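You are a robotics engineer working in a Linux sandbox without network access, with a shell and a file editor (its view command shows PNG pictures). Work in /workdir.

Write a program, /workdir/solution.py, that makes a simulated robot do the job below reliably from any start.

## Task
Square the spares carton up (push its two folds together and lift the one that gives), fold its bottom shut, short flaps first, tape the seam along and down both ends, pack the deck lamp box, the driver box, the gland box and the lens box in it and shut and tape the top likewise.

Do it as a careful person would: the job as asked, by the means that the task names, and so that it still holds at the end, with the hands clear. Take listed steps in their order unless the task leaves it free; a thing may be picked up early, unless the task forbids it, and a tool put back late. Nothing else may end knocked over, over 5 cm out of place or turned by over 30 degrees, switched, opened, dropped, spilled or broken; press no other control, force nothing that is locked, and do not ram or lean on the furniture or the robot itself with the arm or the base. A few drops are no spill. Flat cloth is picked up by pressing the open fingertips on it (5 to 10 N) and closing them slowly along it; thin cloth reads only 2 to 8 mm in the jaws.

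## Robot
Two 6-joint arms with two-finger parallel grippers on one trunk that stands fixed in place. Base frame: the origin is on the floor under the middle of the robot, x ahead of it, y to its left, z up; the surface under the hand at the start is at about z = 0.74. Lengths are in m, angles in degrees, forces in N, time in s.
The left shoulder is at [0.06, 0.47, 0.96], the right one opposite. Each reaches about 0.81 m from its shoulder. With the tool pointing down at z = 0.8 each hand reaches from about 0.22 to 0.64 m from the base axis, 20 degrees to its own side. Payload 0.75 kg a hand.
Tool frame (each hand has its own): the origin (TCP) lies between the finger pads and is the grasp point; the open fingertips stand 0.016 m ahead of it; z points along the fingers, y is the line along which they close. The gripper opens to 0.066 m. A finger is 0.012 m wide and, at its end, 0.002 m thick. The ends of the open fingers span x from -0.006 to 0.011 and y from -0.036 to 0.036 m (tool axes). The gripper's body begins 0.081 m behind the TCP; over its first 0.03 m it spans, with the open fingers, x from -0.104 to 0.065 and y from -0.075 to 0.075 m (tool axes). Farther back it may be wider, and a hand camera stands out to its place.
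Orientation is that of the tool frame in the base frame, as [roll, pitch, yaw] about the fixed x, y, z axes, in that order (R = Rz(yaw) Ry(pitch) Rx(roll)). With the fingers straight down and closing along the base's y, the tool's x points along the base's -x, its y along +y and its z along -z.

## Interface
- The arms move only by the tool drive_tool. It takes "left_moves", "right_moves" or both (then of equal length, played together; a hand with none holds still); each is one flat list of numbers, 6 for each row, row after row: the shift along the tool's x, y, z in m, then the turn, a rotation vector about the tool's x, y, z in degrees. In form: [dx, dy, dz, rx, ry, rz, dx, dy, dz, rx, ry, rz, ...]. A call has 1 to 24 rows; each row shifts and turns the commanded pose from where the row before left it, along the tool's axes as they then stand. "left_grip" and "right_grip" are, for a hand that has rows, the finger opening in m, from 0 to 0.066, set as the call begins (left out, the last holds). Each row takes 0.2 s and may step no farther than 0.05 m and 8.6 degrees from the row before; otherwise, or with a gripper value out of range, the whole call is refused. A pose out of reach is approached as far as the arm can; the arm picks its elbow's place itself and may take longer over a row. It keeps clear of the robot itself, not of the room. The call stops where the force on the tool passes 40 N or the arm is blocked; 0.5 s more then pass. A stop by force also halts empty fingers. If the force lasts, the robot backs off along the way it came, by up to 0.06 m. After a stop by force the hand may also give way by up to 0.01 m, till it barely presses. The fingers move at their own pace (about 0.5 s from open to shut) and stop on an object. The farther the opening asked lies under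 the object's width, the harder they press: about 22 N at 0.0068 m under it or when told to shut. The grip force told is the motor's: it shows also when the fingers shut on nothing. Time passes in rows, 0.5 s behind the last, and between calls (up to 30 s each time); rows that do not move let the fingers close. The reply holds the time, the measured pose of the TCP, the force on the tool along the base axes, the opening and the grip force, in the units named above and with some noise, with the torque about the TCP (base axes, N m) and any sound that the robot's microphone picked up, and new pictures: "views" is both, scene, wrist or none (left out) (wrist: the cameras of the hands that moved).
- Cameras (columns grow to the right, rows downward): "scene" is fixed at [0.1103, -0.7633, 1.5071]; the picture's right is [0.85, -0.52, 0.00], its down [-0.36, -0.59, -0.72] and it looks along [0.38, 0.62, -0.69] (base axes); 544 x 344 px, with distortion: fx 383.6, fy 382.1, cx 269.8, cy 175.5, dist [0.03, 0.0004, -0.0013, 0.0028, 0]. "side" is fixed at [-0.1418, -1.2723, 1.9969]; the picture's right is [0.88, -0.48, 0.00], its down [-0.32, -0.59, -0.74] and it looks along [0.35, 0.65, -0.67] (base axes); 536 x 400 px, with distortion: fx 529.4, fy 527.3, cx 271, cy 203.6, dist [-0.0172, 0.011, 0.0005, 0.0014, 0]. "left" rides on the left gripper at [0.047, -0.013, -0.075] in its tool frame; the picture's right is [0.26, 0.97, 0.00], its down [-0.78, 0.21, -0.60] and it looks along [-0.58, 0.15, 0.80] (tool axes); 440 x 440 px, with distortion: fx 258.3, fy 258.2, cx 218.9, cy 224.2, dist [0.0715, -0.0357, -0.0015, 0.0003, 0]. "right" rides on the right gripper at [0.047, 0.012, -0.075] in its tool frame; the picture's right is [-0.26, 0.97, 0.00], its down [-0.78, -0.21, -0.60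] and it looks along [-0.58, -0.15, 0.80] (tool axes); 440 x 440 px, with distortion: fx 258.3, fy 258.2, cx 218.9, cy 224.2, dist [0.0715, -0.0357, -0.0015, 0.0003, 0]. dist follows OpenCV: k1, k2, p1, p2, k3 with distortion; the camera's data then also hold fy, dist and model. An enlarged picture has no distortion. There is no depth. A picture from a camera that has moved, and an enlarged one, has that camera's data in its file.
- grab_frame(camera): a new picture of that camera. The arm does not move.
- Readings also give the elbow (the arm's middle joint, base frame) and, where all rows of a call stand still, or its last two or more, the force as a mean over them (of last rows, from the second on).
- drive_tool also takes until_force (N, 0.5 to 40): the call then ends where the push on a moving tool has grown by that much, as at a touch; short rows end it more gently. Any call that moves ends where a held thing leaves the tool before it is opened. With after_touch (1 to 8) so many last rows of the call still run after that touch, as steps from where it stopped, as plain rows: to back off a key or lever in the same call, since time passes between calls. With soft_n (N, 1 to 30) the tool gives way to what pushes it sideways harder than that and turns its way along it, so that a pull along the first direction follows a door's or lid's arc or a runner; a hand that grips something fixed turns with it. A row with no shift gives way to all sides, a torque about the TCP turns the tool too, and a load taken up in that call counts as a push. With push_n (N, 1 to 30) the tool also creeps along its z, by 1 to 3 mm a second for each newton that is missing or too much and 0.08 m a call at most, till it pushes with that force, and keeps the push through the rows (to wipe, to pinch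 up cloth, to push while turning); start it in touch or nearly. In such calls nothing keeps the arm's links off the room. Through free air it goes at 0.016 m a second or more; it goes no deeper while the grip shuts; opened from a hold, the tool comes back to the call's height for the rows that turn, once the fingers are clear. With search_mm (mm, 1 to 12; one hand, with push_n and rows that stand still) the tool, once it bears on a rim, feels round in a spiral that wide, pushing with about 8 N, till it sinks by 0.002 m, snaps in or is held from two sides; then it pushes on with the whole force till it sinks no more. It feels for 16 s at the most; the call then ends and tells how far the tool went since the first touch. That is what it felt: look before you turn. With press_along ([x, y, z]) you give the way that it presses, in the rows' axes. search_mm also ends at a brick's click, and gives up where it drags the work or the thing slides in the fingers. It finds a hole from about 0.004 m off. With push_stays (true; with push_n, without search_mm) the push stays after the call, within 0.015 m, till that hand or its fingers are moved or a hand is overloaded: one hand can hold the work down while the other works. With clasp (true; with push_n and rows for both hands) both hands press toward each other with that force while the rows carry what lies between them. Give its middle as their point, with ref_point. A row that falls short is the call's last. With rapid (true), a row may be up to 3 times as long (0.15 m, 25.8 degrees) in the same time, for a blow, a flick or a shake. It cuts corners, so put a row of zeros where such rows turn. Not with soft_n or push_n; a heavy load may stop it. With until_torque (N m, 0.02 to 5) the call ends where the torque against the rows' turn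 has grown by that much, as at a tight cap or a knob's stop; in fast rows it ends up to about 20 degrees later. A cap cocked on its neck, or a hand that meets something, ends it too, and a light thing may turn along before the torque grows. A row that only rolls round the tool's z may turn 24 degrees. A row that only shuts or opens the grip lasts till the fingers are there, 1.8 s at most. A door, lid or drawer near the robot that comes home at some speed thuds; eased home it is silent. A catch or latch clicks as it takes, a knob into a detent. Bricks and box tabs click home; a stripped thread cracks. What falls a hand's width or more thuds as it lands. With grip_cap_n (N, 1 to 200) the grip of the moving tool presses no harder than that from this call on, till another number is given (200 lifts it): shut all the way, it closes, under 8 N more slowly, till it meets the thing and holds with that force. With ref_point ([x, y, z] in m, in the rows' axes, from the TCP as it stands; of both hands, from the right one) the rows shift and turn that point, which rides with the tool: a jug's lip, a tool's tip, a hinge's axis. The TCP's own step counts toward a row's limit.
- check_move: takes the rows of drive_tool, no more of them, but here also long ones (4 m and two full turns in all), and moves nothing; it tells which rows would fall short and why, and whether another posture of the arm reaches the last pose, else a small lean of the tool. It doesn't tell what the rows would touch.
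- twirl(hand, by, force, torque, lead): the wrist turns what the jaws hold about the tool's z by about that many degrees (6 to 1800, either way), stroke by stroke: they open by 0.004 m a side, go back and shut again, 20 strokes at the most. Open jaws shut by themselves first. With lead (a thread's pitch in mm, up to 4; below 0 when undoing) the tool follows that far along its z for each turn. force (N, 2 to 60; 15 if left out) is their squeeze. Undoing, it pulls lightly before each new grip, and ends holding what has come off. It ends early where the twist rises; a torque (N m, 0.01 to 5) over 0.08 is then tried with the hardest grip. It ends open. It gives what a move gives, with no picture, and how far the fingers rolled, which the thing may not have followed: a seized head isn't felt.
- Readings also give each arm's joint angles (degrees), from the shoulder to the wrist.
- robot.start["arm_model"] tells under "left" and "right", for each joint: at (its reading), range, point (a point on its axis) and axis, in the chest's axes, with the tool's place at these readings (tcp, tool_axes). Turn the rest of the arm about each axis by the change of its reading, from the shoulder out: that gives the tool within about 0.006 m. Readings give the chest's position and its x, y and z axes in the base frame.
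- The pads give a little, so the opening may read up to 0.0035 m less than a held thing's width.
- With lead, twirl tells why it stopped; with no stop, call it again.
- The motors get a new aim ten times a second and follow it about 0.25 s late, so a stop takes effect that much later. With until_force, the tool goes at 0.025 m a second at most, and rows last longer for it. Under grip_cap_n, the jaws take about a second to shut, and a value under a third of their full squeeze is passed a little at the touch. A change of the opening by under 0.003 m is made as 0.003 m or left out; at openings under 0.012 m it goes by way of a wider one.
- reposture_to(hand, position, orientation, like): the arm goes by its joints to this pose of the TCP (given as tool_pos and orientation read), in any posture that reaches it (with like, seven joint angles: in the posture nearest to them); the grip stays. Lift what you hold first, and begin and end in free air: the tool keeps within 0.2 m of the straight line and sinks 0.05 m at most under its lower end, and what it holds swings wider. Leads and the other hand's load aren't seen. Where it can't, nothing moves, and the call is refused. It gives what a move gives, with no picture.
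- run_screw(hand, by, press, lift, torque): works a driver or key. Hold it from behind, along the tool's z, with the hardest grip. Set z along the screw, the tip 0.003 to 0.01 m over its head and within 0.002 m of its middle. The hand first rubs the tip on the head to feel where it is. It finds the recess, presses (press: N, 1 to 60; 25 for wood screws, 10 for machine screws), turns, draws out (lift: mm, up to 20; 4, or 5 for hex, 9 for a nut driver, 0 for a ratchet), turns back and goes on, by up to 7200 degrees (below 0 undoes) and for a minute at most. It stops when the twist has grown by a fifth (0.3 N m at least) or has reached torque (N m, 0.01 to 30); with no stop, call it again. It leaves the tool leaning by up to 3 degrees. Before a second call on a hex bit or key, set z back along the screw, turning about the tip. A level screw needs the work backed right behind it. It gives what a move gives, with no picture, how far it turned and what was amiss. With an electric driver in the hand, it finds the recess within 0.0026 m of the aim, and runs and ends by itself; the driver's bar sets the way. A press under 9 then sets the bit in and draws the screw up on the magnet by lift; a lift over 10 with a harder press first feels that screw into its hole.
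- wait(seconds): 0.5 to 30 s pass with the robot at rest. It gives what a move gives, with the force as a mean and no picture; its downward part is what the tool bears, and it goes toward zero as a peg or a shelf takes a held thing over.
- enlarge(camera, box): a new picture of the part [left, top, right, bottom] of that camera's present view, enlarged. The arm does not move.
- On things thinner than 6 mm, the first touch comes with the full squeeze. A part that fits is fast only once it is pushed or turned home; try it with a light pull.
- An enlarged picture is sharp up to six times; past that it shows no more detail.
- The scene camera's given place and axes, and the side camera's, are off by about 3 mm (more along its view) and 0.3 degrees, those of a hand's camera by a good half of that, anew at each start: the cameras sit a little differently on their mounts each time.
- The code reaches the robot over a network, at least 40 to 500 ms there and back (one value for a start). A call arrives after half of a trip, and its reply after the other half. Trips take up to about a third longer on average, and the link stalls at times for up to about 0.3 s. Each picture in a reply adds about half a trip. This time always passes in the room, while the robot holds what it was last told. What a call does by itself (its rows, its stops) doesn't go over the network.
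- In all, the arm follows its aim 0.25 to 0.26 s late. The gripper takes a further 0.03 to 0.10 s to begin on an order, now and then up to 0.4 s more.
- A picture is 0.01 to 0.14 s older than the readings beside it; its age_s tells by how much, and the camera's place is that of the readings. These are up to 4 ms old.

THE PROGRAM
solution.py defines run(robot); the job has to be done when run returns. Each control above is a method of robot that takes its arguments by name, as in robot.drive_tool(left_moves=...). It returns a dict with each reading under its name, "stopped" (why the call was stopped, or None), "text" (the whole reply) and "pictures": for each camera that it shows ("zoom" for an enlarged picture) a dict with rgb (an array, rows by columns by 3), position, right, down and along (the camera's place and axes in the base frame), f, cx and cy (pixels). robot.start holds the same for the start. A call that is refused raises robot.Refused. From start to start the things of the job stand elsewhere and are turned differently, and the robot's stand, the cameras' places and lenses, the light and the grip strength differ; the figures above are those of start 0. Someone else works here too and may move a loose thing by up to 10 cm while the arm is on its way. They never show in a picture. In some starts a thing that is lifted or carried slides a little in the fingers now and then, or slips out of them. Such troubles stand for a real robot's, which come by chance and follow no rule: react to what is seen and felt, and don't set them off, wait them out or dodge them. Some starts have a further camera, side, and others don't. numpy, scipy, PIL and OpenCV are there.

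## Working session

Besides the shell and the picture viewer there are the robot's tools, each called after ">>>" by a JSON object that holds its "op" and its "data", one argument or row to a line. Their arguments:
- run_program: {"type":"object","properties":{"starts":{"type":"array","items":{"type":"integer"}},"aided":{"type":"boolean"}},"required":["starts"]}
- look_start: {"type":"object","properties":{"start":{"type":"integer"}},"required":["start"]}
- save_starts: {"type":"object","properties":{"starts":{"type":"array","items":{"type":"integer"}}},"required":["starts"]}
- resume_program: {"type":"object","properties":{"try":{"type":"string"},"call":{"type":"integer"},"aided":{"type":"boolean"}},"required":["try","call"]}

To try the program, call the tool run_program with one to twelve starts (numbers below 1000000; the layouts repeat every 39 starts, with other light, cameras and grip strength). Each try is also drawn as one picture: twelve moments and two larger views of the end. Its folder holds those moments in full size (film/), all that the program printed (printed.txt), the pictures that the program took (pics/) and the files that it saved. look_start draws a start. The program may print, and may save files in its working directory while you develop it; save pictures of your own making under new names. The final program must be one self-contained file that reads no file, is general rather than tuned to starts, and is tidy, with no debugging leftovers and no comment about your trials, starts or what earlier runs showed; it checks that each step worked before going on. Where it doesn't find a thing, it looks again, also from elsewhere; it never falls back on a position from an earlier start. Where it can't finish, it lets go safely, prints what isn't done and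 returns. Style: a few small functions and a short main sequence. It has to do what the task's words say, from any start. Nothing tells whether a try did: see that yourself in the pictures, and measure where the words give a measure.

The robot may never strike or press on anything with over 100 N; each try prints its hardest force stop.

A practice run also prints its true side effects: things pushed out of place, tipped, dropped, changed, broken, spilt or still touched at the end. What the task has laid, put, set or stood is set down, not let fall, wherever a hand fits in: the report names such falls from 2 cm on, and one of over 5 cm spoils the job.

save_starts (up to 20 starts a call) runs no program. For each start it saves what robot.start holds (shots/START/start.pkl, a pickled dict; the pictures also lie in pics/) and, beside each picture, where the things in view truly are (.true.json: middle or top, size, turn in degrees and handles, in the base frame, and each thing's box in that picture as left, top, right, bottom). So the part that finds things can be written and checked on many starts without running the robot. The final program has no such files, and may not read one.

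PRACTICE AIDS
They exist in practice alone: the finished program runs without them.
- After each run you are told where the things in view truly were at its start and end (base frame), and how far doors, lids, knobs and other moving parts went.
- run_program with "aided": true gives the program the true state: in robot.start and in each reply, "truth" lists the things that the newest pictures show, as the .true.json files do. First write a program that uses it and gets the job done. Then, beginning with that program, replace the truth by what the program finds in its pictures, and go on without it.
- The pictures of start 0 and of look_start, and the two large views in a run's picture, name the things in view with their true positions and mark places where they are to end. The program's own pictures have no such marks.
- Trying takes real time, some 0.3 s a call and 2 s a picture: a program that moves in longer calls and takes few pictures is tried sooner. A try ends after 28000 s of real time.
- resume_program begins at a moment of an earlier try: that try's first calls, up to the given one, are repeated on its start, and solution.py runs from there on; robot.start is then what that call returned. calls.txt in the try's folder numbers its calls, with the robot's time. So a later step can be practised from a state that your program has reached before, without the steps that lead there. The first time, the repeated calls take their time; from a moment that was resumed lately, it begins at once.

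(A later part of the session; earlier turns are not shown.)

```bash
cd /workdir/dev; cat job.py main.py aid.py dbg.py
```

```text
# ----------------------------------------------------------------- the job

def draw_back(rig):
    """Loosen the empty hands, and take both back and up."""
    for hand in HANDS:
        if not rig.holds(hand):
            rig.release(hand, min(rig.width(hand) + 0.012, OPEN))
    for hand in HANDS:
        point, axes = rig.at(hand)
        with suppress(Failed):
            if point[2] < 1.05:
                back = (point - 0.03 * axes[:, 2], axes)
                rig.move(**{hand: [back, up(back, 0.15)]}, step=0.02)


def clear_hands(rig):
    """Draw the hands back, and put what they still hold where it was taken from."""
    for _ in range(3):
        draw_back(rig)
        with suppress(Failed):
            if rig.holds("left"):
                set_box_down(rig, rig.arms["left"].taken_from)
            if rig.holds("right"):
                return_gun(rig)
            return
    raise Failed("what a hand holds couldn't be put back")


def tried(rig, step, *arguments):
    """What the step gives; None, and the hands clear, if it broke off."""
    try:
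        return step(rig, *arguments)
    except Failed as trouble:
        print(f"Broke off: {trouble}.")
        clear_hands(rig)
        return None


def park_boxes(rig, places):
    """Clear the table's middle; the boxes are looked for anew after any trouble, and at the end."""
    for _ in range(10):
        boxes = find_boxes(rig, BOXES)
        waiting = [name for name in boxes if boxes[name][1] < PARKING_Y - 0.035]
        if not waiting:
            return
        for name in sorted(waiting, key=lambda name: (not surely_reached(box_grasp, name, boxes[name]), -boxes[name][1])):
            boxes[name] = tried(rig, park, name, boxes, places)
            if boxes[name] is None:
                break
    raise Failed("the boxes couldn't be put aside")


def open_up(rig, flat, place):
    carton = flat
    for _ in range(8):
        if carton.shear < -75:
            carton = flat = see_flat(rig, flat)
            if not flat.near(place, (0.014, 0.025, 7)):
                tried(rig, drag_flat, flat, place)
                flat = Carton(LYING, *place, -90)
                continue
        tried(rig, square_up, carton)
        carton = see_carton(rig, *[Carton(LYING, *carton.place, shear) for shear in (0, -40, -70, -86)])
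        if abs(carton.shear) < 12:
            return carton
    raise Failed("the carton couldn't be squared up")


def turn_over(rig, carton, *places):
    """Give the carton a quarter turn for each place."""
    first = carton.stance
    for _ in range(len(places) + 3):
        place = places[carton.stance - first]
        tried(rig, tumble, carton, place)
        carton = see_carton(rig, Carton(carton.stance + 1, *place), carton)
        if carton.stance == first + len(places):
            return carton
    raise Failed("the carton couldn't be turned over")


def bring(rig, carton, place, slack=1):
    for _ in range(5):
        if carton.near(place, slack * vec(0.012, 0.02, 3)):
            return carton
        tried(rig, slide if max(carton.flaps[:2]) < 20 else partial(tumble, turn=0), carton, place)
        carton = see_carton(rig, Carton(carton.stance, *place, 0, *carton.flaps), carton)
    raise Failed("the carton couldn't be slid into place")


def fold_shut(rig, carton, place):
    """Fold the short flaps, then the long ones, till those lean in far enough for one hand to hold them both."""
    for tries in range(8):
        carton = bring(rig, carton, place, 2 if max(carton.flaps) > 20 else 1)
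        *short, far, near = carton.flaps
        if min(far, near) > 42 - tries:
            return carton
        if min(short) < 65 and max(far, near) < 20:
            tried(rig, fold_short_flaps, carton)
            expected = [carton.folded(angle, far, near) for angle in (88, 40)]
        elif near <= 42 - tries:
            tried(rig, fold_long_flap, carton, "right")
            expected = [carton.folded(88, far, angle) for angle in (50, 15)]
        else:
            tried(rig, fold_long_flap, carton, "left")
            expected = [carton.folded(88, angle, near) for angle in (50, 15)]
        carton = see_carton(rig, *expected)
    raise Failed("the flaps couldn't be folded shut")


def hold_gun(rig, homes):
    """Take the gun up; one that has fallen badly is first fetched home and turned onto its side plate."""
    misses = 0
    for _ in range(10):
        place = find_gun(rig)
        if homes and (place is None or misses > 1):
            tried(rig, fetch_gun, homes[0])
            misses = 0
        elif place is not None:
            tried(rig, take_gun, place, homes)
            misses += 1
        if rig.holds("right"):
            return
    raise Failed("the tape gun couldn't be picked up")


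def tidy_gun(rig, homes):
    """See that the gun lies where it was found."""
    for _ in range(4):
        place = find_gun(rig)
        if place is not None and steps_between(on_gun(place), homes[0], 0.022, 13) == 1:
            return
        hold_gun(rig, homes)
        tried(rig, return_gun)
    raise Failed("the tape gun couldn't be put back")


def tape(rig, carton, place):
    homes = []
    for _ in range(5):
        hold_gun(rig, homes)
        expected = [carton.folded(88, 90, 90), carton.folded(88, 48, 48)][::1 if tried(rig, lay_tape, carton) else -1]
        tidy_gun(rig, homes)
        carton = see_carton(rig, *expected)
        if is_taped(rig, carton):
            return carton
        carton = fold_shut(rig, carton, place)
    raise Failed("the seam couldn't be taped")


def pack_boxes(rig, carton, places):
    rig.go_home("right")
    missing = list(BOXES)
    for _ in range(3):
        for name in missing:
            for _ in range(5):
                boxes = find_boxes(rig, [name], carton)
                if name in boxes and not surely_reached(packing_grasp, name, boxes[name]):
                    tried(rig, park, name, find_boxes(rig, missing[missing.index(name):], carton) | boxes, places)
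                elif name not in boxes or tried(rig, pack, name, boxes[name], carton):
                    break
        inside = boxes_inside(rig, carton)
        missing, carton = [name for name in BOXES if name not in inside], see_carton(rig, carton)
        if not missing:
            return carton
    raise Failed(f"the {' and the '.join(missing)} couldn't be packed")


PARTS = ("squaring the carton up", "shutting its bottom", "taping its bottom", "packing the boxes",
         "shutting its top", "taping its top")


def job(rig):
    """The whole job; yields after each of its parts."""
    flat = Carton(LYING, *calibrate(rig) + (0, 0, 90), -90)
    places = Places(find_table_edge(rig))
    park_boxes(rig, places)
    yield (carton := open_up(rig, flat, places.squaring))
    carton = turn_over(rig, carton, places.bottom_up)
    yield (carton := fold_shut(rig, carton, places.taping))
    yield (carton := tape(rig, carton, places.taping))
    carton = turn_over(rig, carton, places.on_side, places.upright)
    yield (carton := pack_boxes(rig, bring(rig, carton, places.packing), places))
    yield (carton := fold_shut(rig, carton, places.taping))
    yield tape(rig, carton, places.taping)


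def run(robot):
    rig, done = Rig(robot), 0
    try:
        for done, _ in enumerate(job(rig), 1):
            print(f"Done: {PARTS[done - 1]}.")
    except (Failed, robot.Refused) as trouble:
        print(f"Gave up: {trouble}. Not done: {', '.join(PARTS[done:])}.")
        with suppress(Failed, robot.Refused):
            clear_hands(rig)
def true_carton(b,stance):
    l,r=vec(*b.T['left wall']['centre']),vec(*b.T['right wall']['centre'])
    return Carton(stance,*(l+r)[:2]/2,azimuth(l-r))
def gun_truth(b,G0):
    t=b.T['red tape gun']; c=vec(*t['centre']); hp=vec(*t['handles'][0])
    mk=lambda w: G0@spin(Y*w[1])@spin(vec(w[0],0,w[2]))
    def res(w):
        G=mk(w)
        return np.r_[(c+G@vec(-0.0935,-0.017,0)-hp)/0.0007,(np.degrees(np.arccos(np.clip(G[2,2],-1,1)))-t['tilt'])/0.4,wrap(azimuth(G[:,0])-t['yaw'])*np.hypot(*G[:2,0])/0.4,w/(1.5,60,3)]
    return c,mk(least_squares(res,np.ones(3)).x)
Q=[0]; RIG=[None]
def wrapf(name):
    def deco(g):
        f=globals()[name]
        globals()[name]=lambda *a,**k:g(f,*a,**k); globals()[name].__name__=name
    return deco
def safe(f):
    try: return f()
    except Exception as e: return ''
@wrapf('best_fit')
def _(f,*a,**k):
    r=f(*a,**k); Q[0]=r[1]; return r
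@wrapf('spot_box')
def _(f,n,v,*a):
    p=f(n,v,*a); b=RIG[0]; t=b.T.get(n)
    log('  box#%d'%b.n,n[:4],'hover' if a and a[0] is not None else '',*(('NONE',t and t['centre']) if p is None else (mm(p[:2]),'%.0f'%p[2],'q%.2f'%Q[0],safe(lambda:'err %s %.0f t%d'%(mm(p[:2]-t['centre'][:2]),wrap(p[2]-t['yaw']-(90 if n=='gland box' else 0),90 if 'lamp' in n else 180),t['tilt'])))))
    return p
@wrapf('spot_gun')
def _(f,v,*a):
    p=f(v,*a); b=RIG[0]; t=b.T.get('red tape gun')
    log('  gun#%d'%b.n,'hover' if a and a[0] is not None else '',*(('NONE q%.2f'%Q[0],t and t['centre']) if p is None else (mm(p[:2]),'%.0f'%p[2],'q%.2f'%Q[0],safe(lambda:'err %s %.0f'%(mm(p[:2]-t['centre'][:2]),wrap(p[2]-t['yaw']))))))
    if p is None and a and t and LENIENT: return vec(*t['centre'][:2],t['yaw'])
    return p
def tell_grip(g): z=g[1][:,2]; return '%s el%.0f'%(mm(g[0]),np.degrees(np.arctan2(-z[2],z[0])))
@wrapf('see_held_gun')
def _(f,b,c):
    try: g=f(b,c)
    except Failed:
        if not LENIENT: raise
        g=None
    if 'red tape gun' not in b.T: log('  held#%d'%b.n,tell_grip(g),'q%.2f'%Q[0]); return g
    p,R=b.at('right'); cc,G=gun_truth(b,R@GUN_GRASP[1].T); t=(G.T@(p-cc),G.T@R); rol=lambda g:R@g[1].T@(ROLLER-g[0])
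    log('  held#%d'%b.n,g and tell_grip(g),'q%.2f'%Q[0],'true',tell_grip(t),g and mm(np.array([c.along,c.across,Z])@(rol(g)-rol(t))),'w%.1f'%(b.width('right')*1e3))
    return t if LENIENT and (g is None or norm(rol(g)-rol(t))>0.015) else g
@wrapf('see_flat')
def _(f,b,c):
    c=f(b,c); t=b.T.get('spares carton')
    log('  flat#%d'%b.n,mm(c.place[:2]),'%.1f'%c.az,'q%.2f'%Q[0],safe(lambda:'err %s %.1f'%(mm(c.place[:2]-t['centre'][:2]),wrap(c.az-t['yaw']-180)))); return c
@wrapf('see_carton')
def _(f,b,*e):
    c=f(b,*e); t=safe(lambda:true_carton(b,c.stance))
    log('  carton#%d'%b.n,c.stance,mm(c.place[:2]),'%.1f'%c.az,np.round(c.flaps if c.stance%2 else c.shear).astype(int),'q%.2f'%Q[0],t and 'err %s %.1f'%(mm(c.place[:2]-t.place[:2]),c.az-t.az),state(dict(truth=b.T.values())).split(' c[')[0]); return c
@wrapf('is_taped')
def _(f,b,c):
    r=f(b,c); log('  taped#%d'%b.n,r,np.round(b.shares,2)); return r
def true_roller(b,c):
    cc,G=gun_truth(b,b.at('right')[1]@GUN_GRASP[1].T); t=true_carton(b,c.stance)
    return np.array([t.along,t.across,Z])@(cc+G@ROLLER-t.at(0,0,t.rim+0.002)),np.degrees(np.arcsin(G[2,2]))
@wrapf('off_seam')
def _(f,v,c,p):
    b=RIG[0]; r=None; b.mem['roller']=p; pickle.dump((c.stance,c.place,p),open('roller%03d.pkl'%b.n,'wb'))
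    try: r=f(v,c,p); return r
    finally: log('  off#%d'%b.n,r and round(r*1e3),'seam %.0f/%.2f tape %.0f/%.2f'%tuple(vec(*v.scores)*(1e3,1,1e3,1)),safe(lambda:'true %s %.0f'%(mm(true_roller(b,c)[0]),true_roller(b,c)[1])))
@wrapf('tried')
def _(f,b,step,*a):
    log(' >#%d t%.0f'%(b.n,b.reading['t']),getattr(step,'__name__','carry'),*[x for x in a if isinstance(x,str)]); return f(b,step,*a)
@wrapf('clear_hands')
def _(f,b): log('  CLEAR',sys.exc_info()[1]); return f(b)
@wrapf('tape_second_end')
def _(f,b,r):
    f(b,r); log('  ends',b.heard[-40:])
_nudge=Roller.nudge
def _n2(s,along=0.0,height=0.0):
    r=_nudge(s,along,height); NUD.append('%.0f/%.0f%s%s'%(s.row[0]*1e3,s.row[1]*1e3,'r' if r else '',' w%.1f'%(s.rig.width('right')*1e3) if s.rig.width('right')>0.0223 else '')); return r
Roller.nudge=_n2; NUD=[]
@wrapf('return_gun')
def _(f,b): log('  nudges',', '.join(NUD),'| across',*ACR); NUD.clear(); ACR.clear(); return f(b)
_go=Roller.go; ACR=[]
def _g2(s,*a,**k):
    r=_go(s,*a,**k); x=safe(lambda:'%.0f'%(true_roller(s.rig,s.carton)[0][1]*1e3))
    if not ACR or ACR[-1]!=x: ACR.append(x)
    return r
Roller.go=_g2
LENIENT=False
def cur(b): return Carton(*b.mem['c'])
def keep(b,c): b.mem['c']=(c.stance,*c.place,c.shear,*c.flaps)
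def s_cal(b):
    p=calibrate(b); t=b.T.get('spares carton'); keep(b,Carton(LYING,*p+(0,0,90),-90))
    log('  flat',mm(p[:2]),safe(lambda:'err %s %.1f'%(mm(p[:2]-t['centre'][:2]),p[2]-t['yaw']-90)))
def PL(b): return Places(b.mem['edge'])
def s_park(b): b.mem['edge']=find_table_edge(b); log('  edge %.3f'%b.mem['edge']); park_boxes(b,PL(b))
def stage(f,*a):
    def s(b): keep(b,f(b,cur(b),*[getattr(PL(b),n) if n else PL(b) for n in a]))
    s.__name__=f.__name__; return s
@wrapf('boxes_inside')
def _(f,b,c):
    r=f(b,c); log('  inside#%d'%b.n,len(r),np.round(list(b.shares.values()),3)); return r
def s_packed(b):
    c=true_carton(b,UPRIGHT)
    for m in BOXES:
        d=vec(*b.T[m]['centre'])-c.at(0,0,0); log('   ',m[:4],mm((d@c.along,d@c.across,d[2])),round(wrap(b.T[m]['yaw']-c.az,90)),b.T[m]['tilt'])
ALL=[s_cal,s_park,stage(open_up,'squaring'),stage(turn_over,'bottom_up'),stage(bring,'taping'),stage(fold_shut,'taping'),stage(tape,'taping'),
     stage(turn_over,'on_side','upright'),stage(bring,'packing'),stage(pack_boxes,''),lambda b:safe(lambda:s_packed(b)),stage(bring,'taping'),stage(fold_shut,'taping'),stage(tape,'taping')]
def gun_state(b): t=b.T['red tape gun']; return '%s y%d t%d h%s'%(mm(t['centre']),t['yaw'],t['tilt'],mm(t['handles'][0]))
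@wrapf('spot_handle')
def _(f,vs,near):
    r=f(vs,near); b=RIG[0]; pickle.dump(near,open('near%03d.pkl'%b.n,'wb'))
    log('  handle#%d'%b.n,mm(near),r and '%s %s zz%.2f q%.2f'%(mm(r[0]),r[1][:,0].round(2),r[1][2,2],Q[0]),r and safe(lambda:'err %s'%mm(r[0]-0.0045*r[1][:,0]-b.T['red tape gun']['handles'][0])),safe(lambda:gun_state(b))); return r
@wrapf('fetch_gun')
def _(f,b,h):
    try: return f(b,h)
    finally: log('  fetched#%d'%b.n,safe(lambda:gun_state(b)))


# ---- DEV
import glob, json, pickle, copy, os, sys, traceback
np.set_printoptions(precision=3,suppress=True,linewidth=170)
_log=open('log.txt','w')
def log(*a):
    _log.write(' '.join(str(x) for x in a)+'\n'); _log.flush()
def truth(r):
    return {t['name'].replace('spares carton ',''):t for t in r.get('truth',[])}
def state(r):
    T=truth(r); o=[]
    for k,v in sorted(T.items()):
        if 'now' in v and abs(v['now'])>2 and k!='back wall' and not (k=='left wall' and 'right wall' in T): o.append('%s %.0f'%(''.join(w[0] for w in k.split()),v['now']))
    c=T.get('spares carton')
    return '| '+' '.join(o)+(' c%s y%d t%d'%(str(c['centre']).replace(' ',''),c['yaw'],c['tilt']) if c else '')
def mm(v): return str(np.round(np.array(v)*1e3).astype(int).tolist()).replace(' ','')
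class Dev(Rig):
    quiet=True; tag=''
    def __init__(s,robot):
        super().__init__(robot); s.hist=[]; s.T={}; s.mem={}; s.n=0; s.used=[]
        r=s.reading
        if r['t']>0:
            best=None
            for f in sorted(glob.glob('../*/hist.pkl'))[::-1][:60]:
                for e in pickle.load(open(f,'rb')):
                    d=abs(e['t']-r['t'])*0.01+sum(np.abs(np.array(r[h+'_tool_pos'])-e[h]).sum() for h in HANDS)
                    if best is None or d<=best[0]+1e-9 and (f==best[2] or d<best[0]-1e-9): best=(d,e,f)
            e=best[1]; log('resumed %.4f'%best[0],best[2],'call',e['n']); s.mem=e['mem']; s.T=e['T']; s.n=e['n']
            for h in HANDS: s.arms[h].__dict__.update(e['arms'][h])
        s.note()
    def note(s):
        r=s.reading; s.T.update(truth(r))
        s.hist.append(copy.deepcopy(dict(t=r['t'],n=s.n,left=r['left_tool_pos'],right=r['right_tool_pos'],used=s.used,q={h:np.delete(r[h+'_joint angles'],2) for h in HANDS},F={h:r[h+'_ft_force']+r[h+'_ft_torque'] for h in HANDS},arms={h:s.arms[h].__dict__ for h in HANDS},mem=s.mem,T=s.T)))
    def flush(s): pickle.dump(s.hist,open('hist.pkl','wb'))
    def call(s,name,**k):
        try: r=super().call(name,**k)
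        except s.robot.Refused as e: 'no way' in str(e) or log('   ! refused',str(e)[:160]); raise
        s.n+=1; s.T.update(truth(r))
        for l in r['text'].split('\n'):
            if 'reach' in l or 'sound' in l or 'hear' in l and l.replace('rip','').replace('snap','').strip(' ,')!='heard:': log('   ! #%d'%s.n,l[:150])
        if name=='wait': s.note()
        return r
    def tell(s,hands,what=''):
        r=s.reading; s.used=list(hands); s.note()
        if not s.quiet or r['stopped']: log('#%d%s'%(s.n,what),*['%s%s e%s F%s%s'%(h[0].upper(),mm(s.at(h)[0]),mm(s.at(h)[0]-s.goal(h)[0]),mm(s.force(h)/1e3),'' if s.width(h)>0.065 else ' w%.0f'%(s.width(h)*1e3)) for h in hands],(r['stopped'] or '')[:170],state(r))
    def move(s,**k):
        for h in HANDS:
            if h in k:
                m=leeway(h,[s.goal(h)]+(k[h] if isinstance(k[h],list) else [k[h]]),s.arms[h].q)
                if m<2: log('   ! leeway',h,m)
        try: super().move(**k)
        finally: s.tell([h for h in HANDS if h in k])
    def swing(s,hand,q):
        try: super().swing(hand,q)
        finally:
            if s.hist[-1]['n']!=s.n: s.tell([hand],' jump')
        d=joints_in(s.reading,hand)+s.arms[hand].errors[:6]-q
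        if np.abs(d).max()>5: log('   ! swing off',d.round())
    def look(s,camera):
        r=s.robot.grab_frame(camera=camera); s.T.update(truth(r)); s.n+=1
        v=q=None
        if camera in HANDS: q=joints_in(s.reading,camera); v=View(r['pictures'][camera],camera,q,s.arms[camera].casts); v.correct(s.arms[camera].errors)
        pickle.dump(dict(cam=camera,pic=r['pictures'][camera],q=q,errors=None if q is None else s.arms[camera].errors,T=s.T,n=s.n,mem=s.mem,tag=s.tag,hands={h:s.at(h) for h in HANDS}),open('look%03d.pkl'%s.n,'wb'))
        return v
    def sv(s,n,r,c='zoom'):
        p=r['pictures'][c]
        cv2.imwrite(n+'.png', p['rgb'][:,:,::-1])
        json.dump({k:(v.tolist() if hasattr(v,'tolist') else v) for k,v in p.items() if k!='rgb'},open(n+'.json','w'))
    def snap(s,n,cam):
        r=s.robot.grab_frame(camera=cam); s.n+=1; s.sv(n,r,cam); s.T.update(truth(r)); return r
    def zoom(s,n,cam,P,half=0.2):
        c=s.mem.get(cam) if cam in ('scene','side') else None
        if c is None:
            c=s.robot.grab_frame(camera=cam)['pictures'][cam]; s.n+=1
            if cam in ('scene','side'): s.mem[cam]={**c,'rgb':np.zeros(c['rgb'].shape[:2]+(0,))}
        d=np.array(P,float)-c['position']; z=d@c['along']
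        u,v=c['cx']+c['f']*(d@c['right'])/z, c['cy']+c['f']*(d@c['down'])/z
        H,W=c['rgb'].shape[:2]; half=min(half*c['f']/norm(d),W/2); hh=half*H/W
        u=min(max(u,half),W-half); v=min(max(v,hh),H-hh)
        r=s.robot.enlarge(camera=cam,box=[int(u-half),int(v-hh),int(u+half),int(v+hh)]); s.n+=1; s.sv(n,r); s.T.update(truth(r)); return r
def stages(robot,*fs):
    b=RIG[0]=Dev(robot)
    try:
        for f in fs:
            b.tag=f.__name__; log('==',f.__name__,'after call',b.n,'t',b.reading['t']); f(b); b.note(); b.flush()
    except Exception: log(*[l.strip()[:110] for l in traceback.format_exc().split('\n') if l[:4]!='    '][2:])
    b.flush()
```

```bash
cd /workdir/dev; cat things.py find.py; cat chk.py /tmp/c5.py; cat l.sh; cat /tmp/lf.py /tmp/pk.py
```

```text
# ------------------------------------------------------------------ things

LYING, BOTTOM_UP, ON_SIDE, UPRIGHT = range(4)
MIDDLE_HEIGHT = (0.077, 0.127, 0.077, 0.053)
BOXES = {"lens box": vec(0.088, 0.044, 0.026), "deck lamp box": vec(0.052, 0.052, 0.042),
         "gland box": vec(0.066, 0.05, 0.032), "driver box": vec(0.075, 0.046, 0.03)}
GUN_HEIGHT, ROLLER, GUN_GRASP = TABLE + 0.029, vec(0.1415, -0.05, 0), tips(vec(-0.042, -0.018, -0.023), aim(0, 95, 180))
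END = {"left": 1, "right": -1}
PARKING_Y = 0.285


class Places:
    """Where the work is done: x, y and the carton's heading; farther out where the table's edge is."""

    def __init__(self, edge):
        out = max(edge - 0.18, 0) / 2
        self.squaring, self.bottom_up, self.on_side, self.upright, self.packing = out * X + (
            (0.33, -0.03, 90), (0.335, -0.05, 90), (0.355, -0.06, 95), (0.335, -0.04, 95), (0.335, 0.035, 100))
        self.taping = vec(0.315, -0.125, 112) + out * vec(1, 0.3, 160)
        self.parking = np.arange(max(edge + 0.045, 0.285), 0.605, 0.002)


class Carton:
    """Where the carton is, and how many quarter turns it has made about its long side."""

    def __init__(self, stance, x, y, az, shear=0.0, *flaps):
        self.stance, self.place, self.az, self.shear, self.flaps = stance, vec(x, y, az), az, shear, flaps or (0, 0, 0, 0)
        self.along, self.across = heading(az), heading(az - 90)
        self.rim = MIDDLE_HEIGHT[stance] + 0.05

    def at(self, along, across, height):
        return vec(*self.place[:2], TABLE + height) + along * self.along + across * self.across

    def near(self, place, tolerance):
        return norm((self.place - place) / tolerance) < 1

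    def folded(self, short, far, near):
        return Carton(self.stance, *self.place, 0, short, short, far, near)

    def model(self):
        across, rise = (self.along * sin(self.shear) + axis * cos(self.shear) for axis in (self.across, Z))
        if self.stance in (LYING, ON_SIDE):
            width = 0.254 if self.stance == LYING else 0.179
            return block(self.at(0, width / 2 - 0.127, 0) + 0.0775 * rise,
                         np.column_stack([self.along, self.across, rise]), (0.229, width, 0.155))
        hinges = [(end * 0.113 * self.along, 0.074 * across) for end in (1, -1)]
        hinges += [(end * 0.077 * across, 0.112 * self.along) for end in (1, -1)]
        flaps = [panel(self.at(0, 0, self.rim) + out - half, 2 * half, FLAP * (Z * cos(angle) - unit(out) * sin(angle)))
                 for (out, half), angle in zip(hinges, self.flaps)]
        body = block(self.at(0, 0, self.rim / 2 + 0.001), np.column_stack([self.along, across, Z]), (0.229, 0.155, self.rim + 0.002))
        return np.concatenate([body, flaps])

    def toward(self, place, share):
        return Carton(self.stance, *(self.place + share * (vec(*place) - self.place)))


def gun_model(middle, axes):
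    roll = drum(middle + axes @ vec(0.034, 0.0095, 0), axes, 0.053, 0.05)
    handle = block(middle + axes @ vec(-0.089, -0.018, 0), axes, (0.129, 0.022, 0.034))
    tape = panel(middle + axes @ vec(0.074, 0.044, -0.024), axes @ vec(0.072, -0.082, 0), axes @ vec(0, 0, 0.048))
    return np.concatenate([roll, handle, [tape]])


# ------------------------------------------------------------------- finding

RED, ORANGE, BLUE, GREEN = (1.15, 1.0, 0.18), (1.5, -0.45, 0.45), (-1.05, 0, 0.25), (-0.5, -1.05, 0.2)
TAPE, ROLL = (1.5, -0.45, 0.35), (1.5, -0.2, 0.45)
COLOURS = {"lens box": RED, "deck lamp box": BLUE, "gland box": ORANGE, "driver box": GREEN}


def patches(view, image, height, size, low, high):
    """Middles of the strongest patches of about that size on a level."""
    seen, places = plan([view], [image], height, 0.005, low, high)
    seen = ndimage.gaussian_filter(np.nan_to_num(seen), size / 0.015, mode="constant")
    peaks = (seen == ndimage.maximum_filter(seen, 15)) & (seen > 0.015)
    return places[peaks][np.argsort(-seen[peaks])[:3], :2]


def surroundings(last, low, high):
    """Where to search: around the place where a thing was last seen, if there is one."""
    return (low, high) if last is None else (last[:2] - 0.15, last[:2] + 0.15)


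def face_points(face, count):
    one, other = np.meshgrid(*[np.linspace(0.03, 0.97, count)] * 2)
    return face[0] + one.reshape(-1, 1) * (face[1] - face[0]) + other.reshape(-1, 1) * (face[3] - face[0])


def best_fit(views, images, model, guesses, spread, spans=SPANS, enough=0.88):
    """Values and quality of the best of the fits from several guesses."""
    best = (None, -1)
    for guess in guesses:
        best = max(best, fit([copy.copy(view) for view in views], images, model, guess, spread, spans), key=lambda f: f[1])
        if best[1] > enough:
            break
    return best


def glimpses(name, view, last=None):
    """Places on the table at which the box's colour shows."""
    return patches(view, view.colour(*COLOURS[name]), BOXES[name][2], 0.06, *surroundings(last, (0.15, -0.35), (0.76, 0.42)))


def spot_box(name, view, last=None):
    """Place and turn of a box on the table, if the view shows it."""
    size, colours = BOXES[name], {other: view.colour(*colour) for other, colour in COLOURS.items()}
    others = ndimage.binary_opening(np.argmax([np.full_like(view.tint, 0.5), colours[name], *colours.values()], 0) > 1)

    def model(place):
        return block(vec(*place[:2], TABLE + size[2] / 2), spin(Z * place[2]), size)

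    for near in glimpses(name, view, last):
        things, scale = view.thing(near), view.lens[0, 0] / norm(view.eye - vec(*near, TABLE)) / 1000
        image = np.where(ndimage.binary_dilation(others, iterations=2), 0, things)
        seen, places = plan([view], [image], size[2] * 0.7, 0.003, near - 0.07, near + 0.07)
        seen[np.linalg.norm(places[..., :2] - near, axis=2) > 0.066] = 0
        rough = find_patch(seen, places, size[:2] + 0.008, range(0, 180, 15))
        guesses = [rough + (0, 0, turn) for turn in (0, 90, 45)] + [vec(*near, rough[2])]
        place, quality = best_fit([view], [image], model, guesses if last is None else [*guesses, last],
                                  vec(0.02, 0.02, 30), [int(mm * scale) + 3 for mm in (16, 10, 6, 3, 2)])
        top = face_points(model(place)[-1], 16)
        if quality > 0.6 and np.isfinite(view.sample(things, 1.1 * top - 0.1 * top.mean(0))).mean() > (0.93 if last is None else 0.7):
            shares = {other: np.nanmean(view.sample(colour, top)) for other, colour in colours.items()}
            if max(shares, key=shares.get) == name and np.mean(view.sample(view.tint, top) < 0.22) > 0.25:
                return place
    return None


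def spot_gun(view, last=None):
    """Place and turn of the tape gun on the table, if the view shows it."""
    def model(place):
        return gun_model(vec(*place[:2], GUN_HEIGHT), spin(Z * place[2]))

    colours = np.maximum(view.colour(*RED), view.colour(*ORANGE))
    for near in patches(view, colours, 0.04, 0.1, *surroundings(last, (0.18, -0.9), (0.72, -0.3))):
        image, scale = view.thing(near, 0.3), view.lens[0, 0] / norm(view.eye - vec(*near, TABLE)) / 1000

        def handle(yaw):
            points = vec(*near, TABLE + 0.04) + np.linspace((-0.18, -0.027, 0), (-0.075, -0.027, 0), 12) @ spin(Z * yaw).T
            return np.nansum(view.sample(colours + 0.3 * image, points))

        yaw = max(range(-180, 180, 4), key=handle)
        guess = vec(*near, yaw) - spin(Z * yaw) @ vec(0.034, 0.0095, 0)
        guesses = [guess + (0, 0, turn) for turn in (0, 8, -8)]
        place, quality = best_fit([view], [image], model, guesses if last is None else [last, *guesses],
                                  vec(0.02, 0.02, 15), [int(mm * scale) + 3 for mm in (25, 14, 8, 4, 2)], 0.7)
        if quality > (0.68 if last is None else 0.5):
            return place
    return None


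def open_fingers(rig, *hands):
    if any(rig.width(hand) < OPEN - 0.005 for hand in hands):
        rig.grip(**{hand: OPEN for hand in hands})


def look_at(rig, target, distance, **directions):
    """Views of the target by the named hands, each along its azimuth and elevation."""
    rig.travel(**{hand: [nearest_viewing_pose(hand, target, *direction, distance)] for hand, direction in directions.items()})
    open_fingers(rig, *directions)
    return [rig.look(hand) for hand in directions]


def views_from_both_sides(rig, target):
    for az, el, distance in ((58, 50, 0.43), (42, 60, 0.46), (70, 45, 0.46)):
        try:
            views = look_at(rig, target, distance, left=(-az, el), right=(az, el))
        except Failed:
            rig.go_home(*HANDS)
        else:
            yield views


def find_table_edge(rig):
    """How far ahead the table begins."""
    for y, az in ((0.15, -50), (0.25, -20), (0.1, -75)):
        view, = look_at(rig, vec(0.36, y, TABLE), 0.48, left=(az, 62))
        seen, places = plan([view], [view.tint], 0, 0.004, (0.11, 0.12), (0.4, 0.38))
        rise = np.convolve(np.median(np.nan_to_num(seen), 0), np.repeat((0.2, -0.2), 5), "valid")
        if rise.max() > 0.12:
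            return places[0, rise.argmax() + 5, 0] - 0.002
    raise Failed("the table's edge wasn't found")


def find_boxes(rig, names, carton=None):
    """Places of the named boxes. Where a colour shows but no whole box, that spot is looked at from other sides."""
    sights = [(0.38, 0.15, -50), (0.42, 0.25, -80), (0.48, 0.05, -60), (0.44, 0.25, -15), (0.3, 0.05, -70),
              (0.42, -0.08, -75), (0.54, 0.2, -35)]
    boxes, sights, hints = {}, sights[1:] + sights[:1] if carton else sights, {}
    while sights and len(boxes) < len(names):
        x, y, az = next((spots for name, spots in hints.items() if spots and name not in boxes), sights).pop(0)
        view, = look_at(rig, vec(x, y, TABLE), 0.48, left=(az, 62))
        if carton:
            view.hide(view.covered(carton.model()))
        for name in set(names) - set(boxes):
            if (place := spot_box(name, view)) is not None:
                boxes[name] = place
            elif name not in hints and len(spots := glimpses(name, view)):
                hints[name] = [(*spots[0], az) for az in (-85, -120, -45)]
    return boxes


def gun_views(rig):
    """Views of the table to the right of the carton."""
    for x, y, az in ((0.42, -0.6, -10), (0.44, -0.36, 25), (0.4, -0.7, -35), (0.3, -0.5, 0), (0.58, -0.5, 0)):
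        yield look_at(rig, vec(x, y, TABLE), 0.44, right=(az, 64))[0]


def find_gun(rig):
    """Place and turn of the tape gun, if it lies on its side plate."""
    return next((place for place in map(spot_gun, gun_views(rig)) if place is not None), None)


def carved(views, colour, places):
    """Which places have the colour in all the views that show them, and in two at least."""
    values = np.array([view.sample(view.unless_robot(view.colour(*colour)), places) for view in views])
    return ~(values < 0.5).any(0) & ((values >= 0.5).sum(0) > 1)


def spot_handle(views, near):
    """The middle and the axes of the gun's handle, the first toward the roll, however the gun lies."""
    def axes(values):
        return spin(Z * values[3]) @ spin(-Y * values[4]) @ spin(X * values[5])

    places = vec(*near, TABLE) + np.moveaxis(np.mgrid[-0.22:0.22:0.005, -0.22:0.22:0.005, -0.02:0.3:0.005], 0, -1)
    labels, roll = ndimage.label(carved(views, RED, places))[0], places[carved(views, ROLL, places)]
    for label in np.flatnonzero(np.bincount(labels.ravel()) > 200)[1:]:
        points = places[labels == label]
        spreads, ways = zip(*[np.linalg.eigh(np.cov((points * kept).T)) for kept in ((1, 1, 1), (1, 1, 0))])
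        if spreads[0][2] < 0.025 ** 2:
            continue
        values, quality = best_fit(
            views, [view.unless_robot(view.colour(*RED)) for view in views],
            lambda values: block(values[:3], axes(values), (0.129, 0.022, 0.034)),
            [vec(*points.mean(0), azimuth(way[:, 2]), np.degrees(np.arcsin(way[2, 2])), turn) for way in ways for turn in (0, 90)],
            vec(0.01, 0.01, 0.01, 10, 15, 15), (14, 8, 5, 4))
        ahead, behind = (np.sum(np.linalg.norm(roll - values[:3] - far * axes(values)[:, 0], axis=1) < 0.08) for far in (0.12, -0.12))
        if quality > 0.7 and max(ahead, behind) > 30:
            return values[:3], axes(values) @ spin(Z * 180 * (behind > ahead))
    return None


def find_handle(rig):
    for view in gun_views(rig):
        for near in patches(view, view.colour(*RED), 0.04, 0.06, (0.15, -0.95), (0.8, 0)):
            target = vec(*near, TABLE + 0.04)
            out = azimuth(target - SHOULDER["right"])
            with suppress(Failed):
                views = [look_at(rig, target, 0.46, right=(out + turn, el))[0] for turn, el in ((-50, 55), (0, 82), (50, 55))]
                if handle := spot_handle(views, near):
                    return handle
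    raise Failed("the tape gun wasn't found")


def see_held_gun(rig, carton):
    """The right tool's pose on the gun that it holds, as the left camera shows it."""
    def grasp(values):
        return GUN_GRASP[0] + values[:3], aim(0, 95 + values[3], 180)

    def model(values):
        (point, axes), (at, turn) = rig.at("right"), grasp(values)
        return gun_model(point - axes @ turn.T @ at, axes @ turn.T)

    for turn, el in ((0, 35), (-12, 45), (8, 28)):
        view, = look_at(rig, rig.at("right")[0] - 0.04 * Z, 0.45, left=(carton.az + 180 + turn, el))
        image = view.unless_robot(np.maximum(view.colour(*RED), view.colour(*TAPE)))
        values, quality = best_fit([view], [image], model, [vec(-0.003, 0, 0, el) for el in (3, -8, 13, -20, -33)],
                                   vec(0.005, 0.001, 0.005, 15), (11, 8, 5, 4), 0.55)
        if quality > 0.33 and abs(values[0]) < 0.018:
            return grasp(values)
    raise Failed("the tape gun wasn't seen in the hand")


def off_seam(view, carton, roller):
    """How far aside of the seam the view shows the tape on the roller, whose place is roughly known."""
    def band(image, points, half, margin, reach):
        steps = np.arange(-reach - half - margin, reach + half + margin + 1) / 1000
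        profile = np.nanmean(view.sample(image, points[:, None] + steps[:, None] * carton.across), 0)
        scores = np.convolve(profile, np.pad(np.full(2 * half + 1, 1 / (2 * half + 1)), margin, constant_values=-0.5 / margin), "valid")
        return (scores.argmax() - reach) / 1000, scores.max()

    seam, dark = band(-np.log(view.rgb[..., 0]), np.linspace(*[carton.at(along, 0, carton.rim + 0.002) for along in (-0.06, 0)], 12), 1, 4, 14)
    brown = np.clip(view.tint / 0.3 - 0.8, 0, 1) * (np.abs(view.hue + 0.2) < 0.6)
    tape, clear = band(brown, roller + np.outer(np.linspace(0, 0.04, 20), Z), 24, 8, 36)
    view.scores = seam, dark, tape, clear
    if not clear > 0.25:
        raise Failed("the tape gun's roller wasn't seen")
    return (roller - carton.at(0, 0, 0)) @ carton.across + tape - seam * (dark > 0.25)


def see_flat(rig, flat):
    for views in views_from_both_sides(rig, flat.at(-0.075, 0, 0.05)):
        place, quality = best_fit(views, [view.card() for view in views], flat_model,
                                  [flat.place - (0, 0, 90), spot_flat(views)], vec(0.03, 0.03, 10))
        if quality > 0.75:
            return Carton(LYING, *place + (0, 0, 90), -90)
    raise Failed("the flat carton wasn't found")


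def see_carton(rig, *expected):
    """The carton as it is, given what it may be like."""
    def fitted(guess):
        values, quality = best_fit(
            views, images, lambda values: Carton(guess.stance, *values).model(),
            [vec(*place, guess.shear, *guess.flaps) for place in (guess.place, rough)],
            vec(0.03, 0.03, 10, 12 if guess.stance == LYING else 2, 6, 6, 12, 12), enough=0.8)
        return Carton(guess.stance, *values), quality

    for views in views_from_both_sides(rig, expected[0].at(0, 0, 0.1)):
        images = [view.card() for view in views]
        rough = find_patch(*plan(views, images, 0.08, 0.01), (0.25, 0.19), np.arange(-40, 41, 10) + expected[0].az)
        carton, quality = max(map(fitted, expected), key=lambda f: f[1])
        if quality > 0.65:
            return carton
    raise Failed("the carton wasn't found")


def boxes_inside(rig, carton):
    """The boxes whose colours show inside the open carton."""
    floor = face_points(panel(carton.at(-0.09, -0.06, 0.035), 0.18 * carton.along, 0.12 * carton.across), 40)
    found = set()
    for az, el in ((-60, 88), (-20, 82), (-80, 80)):
        view, = look_at(rig, carton.at(0, 0, 0.03), 0.44, left=(az, el))
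        shares = {name: np.nanmean(view.sample(view.colour(*colour), floor)) for name, colour in COLOURS.items()}
        rig.shares = shares
        found |= {name for name, share in shares.items() if share > 0.012}
        if len(found) == len(BOXES):
            break
    return found


def is_taped(rig, carton):
    """Whether tape lies along the shut seam and down both ends."""
    def share(views, places):
        def looks(view, across):
            points = np.array([carton.at(along, across, carton.rim + height) for along, height in places])
            return np.array([view.sample(layer, points) for layer in (view.tint, np.log(view.rgb[..., 0]))])

        change = [looks(view, 0) - (looks(view, 0.05) + looks(view, -0.05)) / 2 for view in views]
        return np.mean(np.any([(np.abs(tint) > 0.18) | (light > 0.13) for tint, light in change], 0))

    carton = carton.folded(88, 90, 90)
    views = look_at(rig, carton.at(0, 0, carton.rim), 0.44, left=(carton.az - 180, 45), right=(carton.az - 10, 45))
    fit(views, [view.card() for view in views], lambda place: carton.toward(place, 1).model(), carton.place, vec(0.003, 0.003, 1))
    shares = [share(views, [(along, 0.002) for along in np.linspace(-0.1, 0.1, 21)])]
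    shares += [share([view], [(END[view.hand] * 0.115, -depth) for depth in np.linspace(0.008, 0.034, 8)]) for view in views]
    rig.shares = shares
    return min(shares) > 0.8
import sys
for f in ('core','sight','survey','things','find','steps','job','body'): exec(open('/workdir/dev/%s.py'%f).read())
sys.path.insert(0,'/workdir/dev'); from lay import things
from scipy.spatial import cKDTree
np.set_printoptions(precision=3,suppress=True,linewidth=170)
class R0:
    class Refused(Exception): pass
_HP={}
def hp(w):
    w=round(w,3)
    if w not in _HP: _HP[w]=hand_points(w,0.012)
    return _HP[w]
def ring(c,r,h):
    return np.array([[c[0]+r*cos(a),c[1]+r*sin(a),z] for a in range(0,360,20) for z in (-h,0,h)])
GUNP=np.vstack([ring((0.034,0.0095),0.053,0.027),ring((0.1415,-0.05),0.011,0.027),box_points((-0.1535,-0.024,-0.029,-0.007,-0.017,0.017),0.015),box_points((0.08,0.14,-0.05,-0.02,-0.027,0.027),0.015)])
def capsule(a,b,r):
    d=unit(b-a); e=unit(np.cross(d,vec(0.3,0.2,0.9))); f=np.cross(d,e)
    return np.array([a+(b-a)*s+r*(e*cos(k)+f*sin(k)) for s in np.linspace(0,1,14) for k in range(0,360,45)])
def boxdist(P,c,R,half):
    d=np.abs((P-c)@R)-half
    return (np.linalg.norm(np.maximum(d,0),axis=1)+np.minimum(d.max(1),0)).min()
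class Fake(Rig):
    def __init__(s):
        s.robot=R0; s.arms={}; s.w={h:OPEN for h in HANDS}; s.S=[]; s.gun=None; s.t=0; s.obs={}; s.k=0; s.notes=[]
        for h in HANDS:
            a=Arm.__new__(Arm); a.hand=h; a.load=NO_LOAD; a.casts=[]; a.taken_from=None; a.errors=np.zeros(12); a.way=np.zeros(6); a.sure=True
            a.q=best_posture(h,[HOME[h]])[1]; a.sent=a.command(HOME[h],a.q); s.arms[h]=a
        s.heard='rip'; s.reading={'stopped':None,'text':'','right_gripper_force':27}
    def at(s,h): return s.goal(h)
    def force(s,h): return np.zeros(3)
    def width(s,h): return s.w[h]
    def rec(s,q=None):
        qq={h:s.arms[h].q.copy() for h in HANDS}; qq.update(q or {})
        s.S.append((qq,dict(s.w),s.gun if s.arms['right'].load[0] else None,s.k))
    def rows_to(s,c): s.rec(); return super().rows_to(c)
    def move(s,**k):
        s.k+=1; s.w.update(k.get('grips') or {}); return super().move(**k)
    def strain(s,h): return vec(max(0.752+0.016-s.goal(h)[0][2],0)/0.004,0)
    def call(s,name,**k):
        if name=='drive_tool': s.t+=0.8+0.2*max(len(v) for n,v in k.items() if 'moves' in n)/6
        if name=='wait': s.t+=k['seconds']
        if name=='reposture_to':
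            h=k['hand']; q=np.delete(k['like'],2); q0=s.arms[h].q; s.k+=1; s.t+=3; s.notes.append('jump %s k%d %s'%(h[0],s.k,(q-q0).round()))
            for x in np.linspace(q0,q,int(np.abs(q-q0).max()/6)+2): s.rec({h:x})
        return s.reading
    def report(s,tag,obs={},show=True,lim=0.02):
        res={}
        def put(n,v,k):
            if n not in res or v<res[n][0]: res[n]=(v,k)
        for q,w,gun,k in s.S:
            PP={}
            for h in HANDS:
                e,wr,p,_,_,R=chain(h,q[h]); H=hp(w[h]); body=H[:,2]<-0.03
                parts={h[0].upper()+'tip':H[~body]@R.T+p,h[0].upper()+'hand':H[body]@R.T+p,h[0].upper()+'arm':np.vstack([capsule(e,wr,0.04),capsule((e+SHOULDER[h])/2,e,0.04)])}
                if h=='right' and gun is not None: parts['gun']=((GUNP-gun[0])@gun[1])@R.T+p
                PP[h]=parts
                put(h[0]+' joint',min((q[h]-JOINT_LOW).min(),(JOINT_HIGH-q[h]).min())/1000,k); put(h[0]+' reach',REACH-norm(wr-SHOULDER[h]),k)
                for n,pts in parts.items():
                    put(n+'-table',pts[:,2].min()-TABLE,k)
                    put(n+'-platform',boxdist(pts,vec(-0.12,0,0.79),np.eye(3),vec(0.3,0.65,0.04)),k)
                    for on,bs in obs.items():
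                        for b in bs: put(n+'-'+on,boxdist(pts,*b),k)
            for ln,lp in PP['left'].items():
                tr=cKDTree(lp)
                for rn,rp in PP['right'].items(): put(ln+'/'+rn,tr.query(rp)[0].min(),k)
        o=['%s %.0f@%d'%(n,v*1e3,k) for n,(v,k) in res.items() if v<lim]
        if show: print('%-10s t%.0f'%(tag,s.t),'; '.join(o),*s.notes)
        s.S=[]; s.k=0; s.t=0; s.notes=[]; return res
def leaflet(x=0.465,y=-0.242,yaw=-7.3):
    R=spin(Z*yaw)@spin(Y*30); return [(vec(x,y,TABLE)+R@vec(0.02,0,0.15),R,vec(0.02,0.21,0.15))]
def static(b,h,poses,gun=None):
    m,q=best_posture(h,poses)
    if m==-360: return False
    b.gun=gun; b.arms['right'].load=(0.43,np.zeros(3)) if gun else NO_LOAD
    for p in poses: q=nearest_posture(h,p,q); b.rec({h:q})
    return m
def solid(c,h,half_w=0.077,w0=0): return [(c.at(0,w0,h/2),np.column_stack([c.along,-c.across,Z]),vec(0.113,half_w,h/2))]
def shell(c,lo,hi,ends=True):
    R=np.column_stack([c.along,-c.across,Z]); m=(lo+hi)/2; hh=(hi-lo)/2
    return [(c.at(0,s*0.086,m),R,vec(0.113,0.012,hh)) for s in (1,-1)]+[(c.at(s*0.122,0,m),R,vec(0.012,0.076,hh)) for s in (1,-1) if ends]
PARKED=[(vec(0.4,0.285,0.761),np.eye(3),vec(0.15,0.044,0.021))]
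HELD=[(vec(-0.048,-0.018,-0.008),aim(0,105,180))]
def see_held_gun(rig,c):
    rig.travel(left=[nearest_viewing_pose('left',rig.at("right")[0]-0.04*Z,c.az+180,35,0.45)]); rig.gun=HELD[0]; return rig.gun
def close_in(rig,hand,place,spot,grasp_at,lift):
    g=grasp_at(place)
    if g is None: raise Failed('no grasp')
    rig.travel(**{hand:[hover(g),up(g,0.05),g,up(g,lift)]}); rig.move(**{hand:[up(g,0.05),g]},step=0.025,grips={hand:OPEN}); return g
def take_box(rig,name,place,grasp_at,lift):
    g=close_in(rig,'left',place,None,partial(grasp_at,name),lift); rig.w['left']=BOXES[name][1]; rig.move(left=up(g,lift)); return g
def take_gun(rig,place,homes=None):
    g=close_in(rig,'right',place,None,on_gun,0.15); rig.w['right']=0.022; rig.gun=GUN_GRASP; rig.arms['right'].taken_from=g; rig.arms['right'].load=(0.43,np.zeros(3)); rig.move(right=lifted(g))
def watch(b,c): b.travel(**{h:[nearest_viewing_pose(h,c.at(0,0,0.1),58*MIRROR[h],50,0.43)] for h in HANDS}); b.w={h:OPEN for h in HANDS}
def log(*a): pass
Roller.place=lambda s:(max(s.row[0]-0.008,-0.126),max(s.row[1],0.005) if abs(s.row[0])<0.11 and abs(s.row[2])<20 else s.row[1])
_go=Roller.go
def _go2(s,*r,**k):
    if s.row[0]>0.105 and s.row[2]>70 and s.row[1]<0:
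        s.rig.gun=(s.rig.gun[0],spin(Z*15)@HELD[0][1]); s.rig.w['right']=0.022+(0.005 if s.row[0]<0.095 else 0)
    _go(s,*r,**k); return s.row[0]>-0.118
Roller.go=_go2
_hf=hold_flaps
def hold_flaps(r,c):
    try: _hf(r,c)
    except Failed: pass
def off_seam(v,c,p): return 0.0
Fake.look=lambda s,c:None
def watch_tape(b,c):
    P={'left':nearest_viewing_pose('left',c.at(0,0,c.rim),c.az-180,45,0.44),'right':nearest_viewing_pose('right',c.at(0,0,c.rim),c.az-10,45,0.44)}
    for h,p in P.items():
        d=c.at(0,0,c.rim)-(p[0]+p[1]@vec(0.047,0.012*MIRROR[h],-0.075)); b.notes.append('%s az%+.0f el%.0f d%.2f'%(h,wrap(azimuth(d)-c.az,180),np.degrees(np.arcsin(-unit(d)[2])),norm(d)))
    b.travel(**{h:[p] for h,p in P.items()})
def mm(v): return str(np.round(np.array(v)*1e3).astype(int).tolist()).replace(" ","")
exec(open('/workdir/dev/chk.py').read())
for e in (0.17,0.3):
  for st in (1,3):
   for d in ((-0.02,0,-4),(0.02,0,-4),(0.01,-0.03,0),(0.01,-0.015,-3),(0,0.03,5)):
    c=Carton(st,*Places(e).taping+d); b=Fake()
    for h,cc in (('right',c.folded(88,0,0)),('left',c.folded(88,0,50))):
        watch(b,c); b.S=[]; b.notes=[]; b.k=0
        try: fold_long_flap(b,cc,h)
        except Failed as x: print('FAILED',x)
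        b.S=[s for s in b.S if s[3]>1]
        r=b.report('',{'c':solid(c,c.rim),**({'leaf':leaflet()} if e<0.19 else {})},show=False)
        print(e,st,d,h,{k:round(v[0]*1e3) for k,v in r.items() if v[0]<0.012 and 'tip-c' not in k})
#!/bin/bash
# l.sh run start [from-pattern]
f=/workdir/runs/$1_start$2/log.txt; sed -n "/${3:-==}/,\$p" $f | grep -v "heard: rip" | awk '/box#/{ if ($0 ~ /NONE/ || $0 !~ /q0\.[89]|q1\./ || $0 ~ /err \[-?[0-9][0-9][0-9]?,-?[0-9][0-9]/) print; next} {print}' | sed 's/File "solution.py", line [0-9]*, in //g; s/(the readings are.*one//; s/the commanded pose is now the measured one//' | cut -c1-230
exec(open('/workdir/dev/lab.py').read())
import re
for run in sys.argv[1:]:
  L=open('/workdir/runs/'+run+'/log.txt').read(); H=pickle.load(open('/workdir/runs/'+run+'/hist.pkl','rb'))
  for m in re.finditer(r'>#(\d+) t\S+ fold_long_flap.*?carton#(\d+) (\d)([^\n]*)',L,re.S):
    a=int(m.group(1)); b=int(m.group(2)); print(run); c0=None; w='bottom' if m.group(3)=='1' else 'top'
    for e in H:
        if a+1<e['n']<b-4:
            T=e['T']; l,r=vec(*T['left wall']['centre']),vec(*T['right wall']['centre']); c=Carton(int(m.group(3)),*(l+r)[:2]/2,azimuth(l-r)); c0=c0 or c; o=[]
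            M=np.array([c.along,c.across,Z])
            for h in HANDS:
                A=e['arms'][h]; p,R=corrected(h,e['q'][h],A['errors'],(np.array(e[h]),forward(h,e['q'][h])[1])); t=M@(p+TIP*R[:,2]-c.at(0,END[h]*0.076,c.rim))
                o.append('%s%s e%s F%s'%(h[0],mm(t[1:]),mm((M@(p-A['goal'][0]))[1:]),mm((M@e['F'][h][:3])[1:]/1e3)))
            print(e['n'],*o,'back %.0f front %.0f'%(T['back %s flap'%w]['now'],T['front %s flap'%w]['now']),'slid',mm((M@(c.at(0,0,0)-c0.at(0,0,0)))[:2]),'az%.0f t%d sh%.0f'%(c.az-c0.az,T['spares carton']['tilt'],T['right wall']['now']))
    print(m.group(4))
exec(open('/workdir/dev/lab.py').read())
import re
for run in sys.argv[1:]:
    H=pickle.load(open('/workdir/runs/'+run+'/hist.pkl','rb')); L=open('/workdir/runs/'+run+'/log.txt').read()
    a=int(re.search(r'== pack_boxes after call (\d+)',L).group(1)); b=int(re.search(r'== <lambda> after call (\d+)',L).group(1))
    last=None; print(run)
    for e in H:
        if a<=e['n']<=b:
            T=e['T']; l,r=vec(*T['left wall']['centre']),vec(*T['right wall']['centre']); c=Carton(3,*(l+r)[:2]/2,azimuth(l-r)); o=[]
            for m in BOXES:
                d=vec(*T[m]['centre'])-c.at(0,0,0)
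                if abs(d@c.along)<0.11 and abs(d@c.across)<0.08 and d[2]<0.1: o.append('%s%s t%d'%(m[:2],mm((d@c.along,d@c.across,d[2])),T[m]['tilt']))
            if o!=last: print(' ',e['n'],mm(c.place[:2]),*o)
            last=o
```

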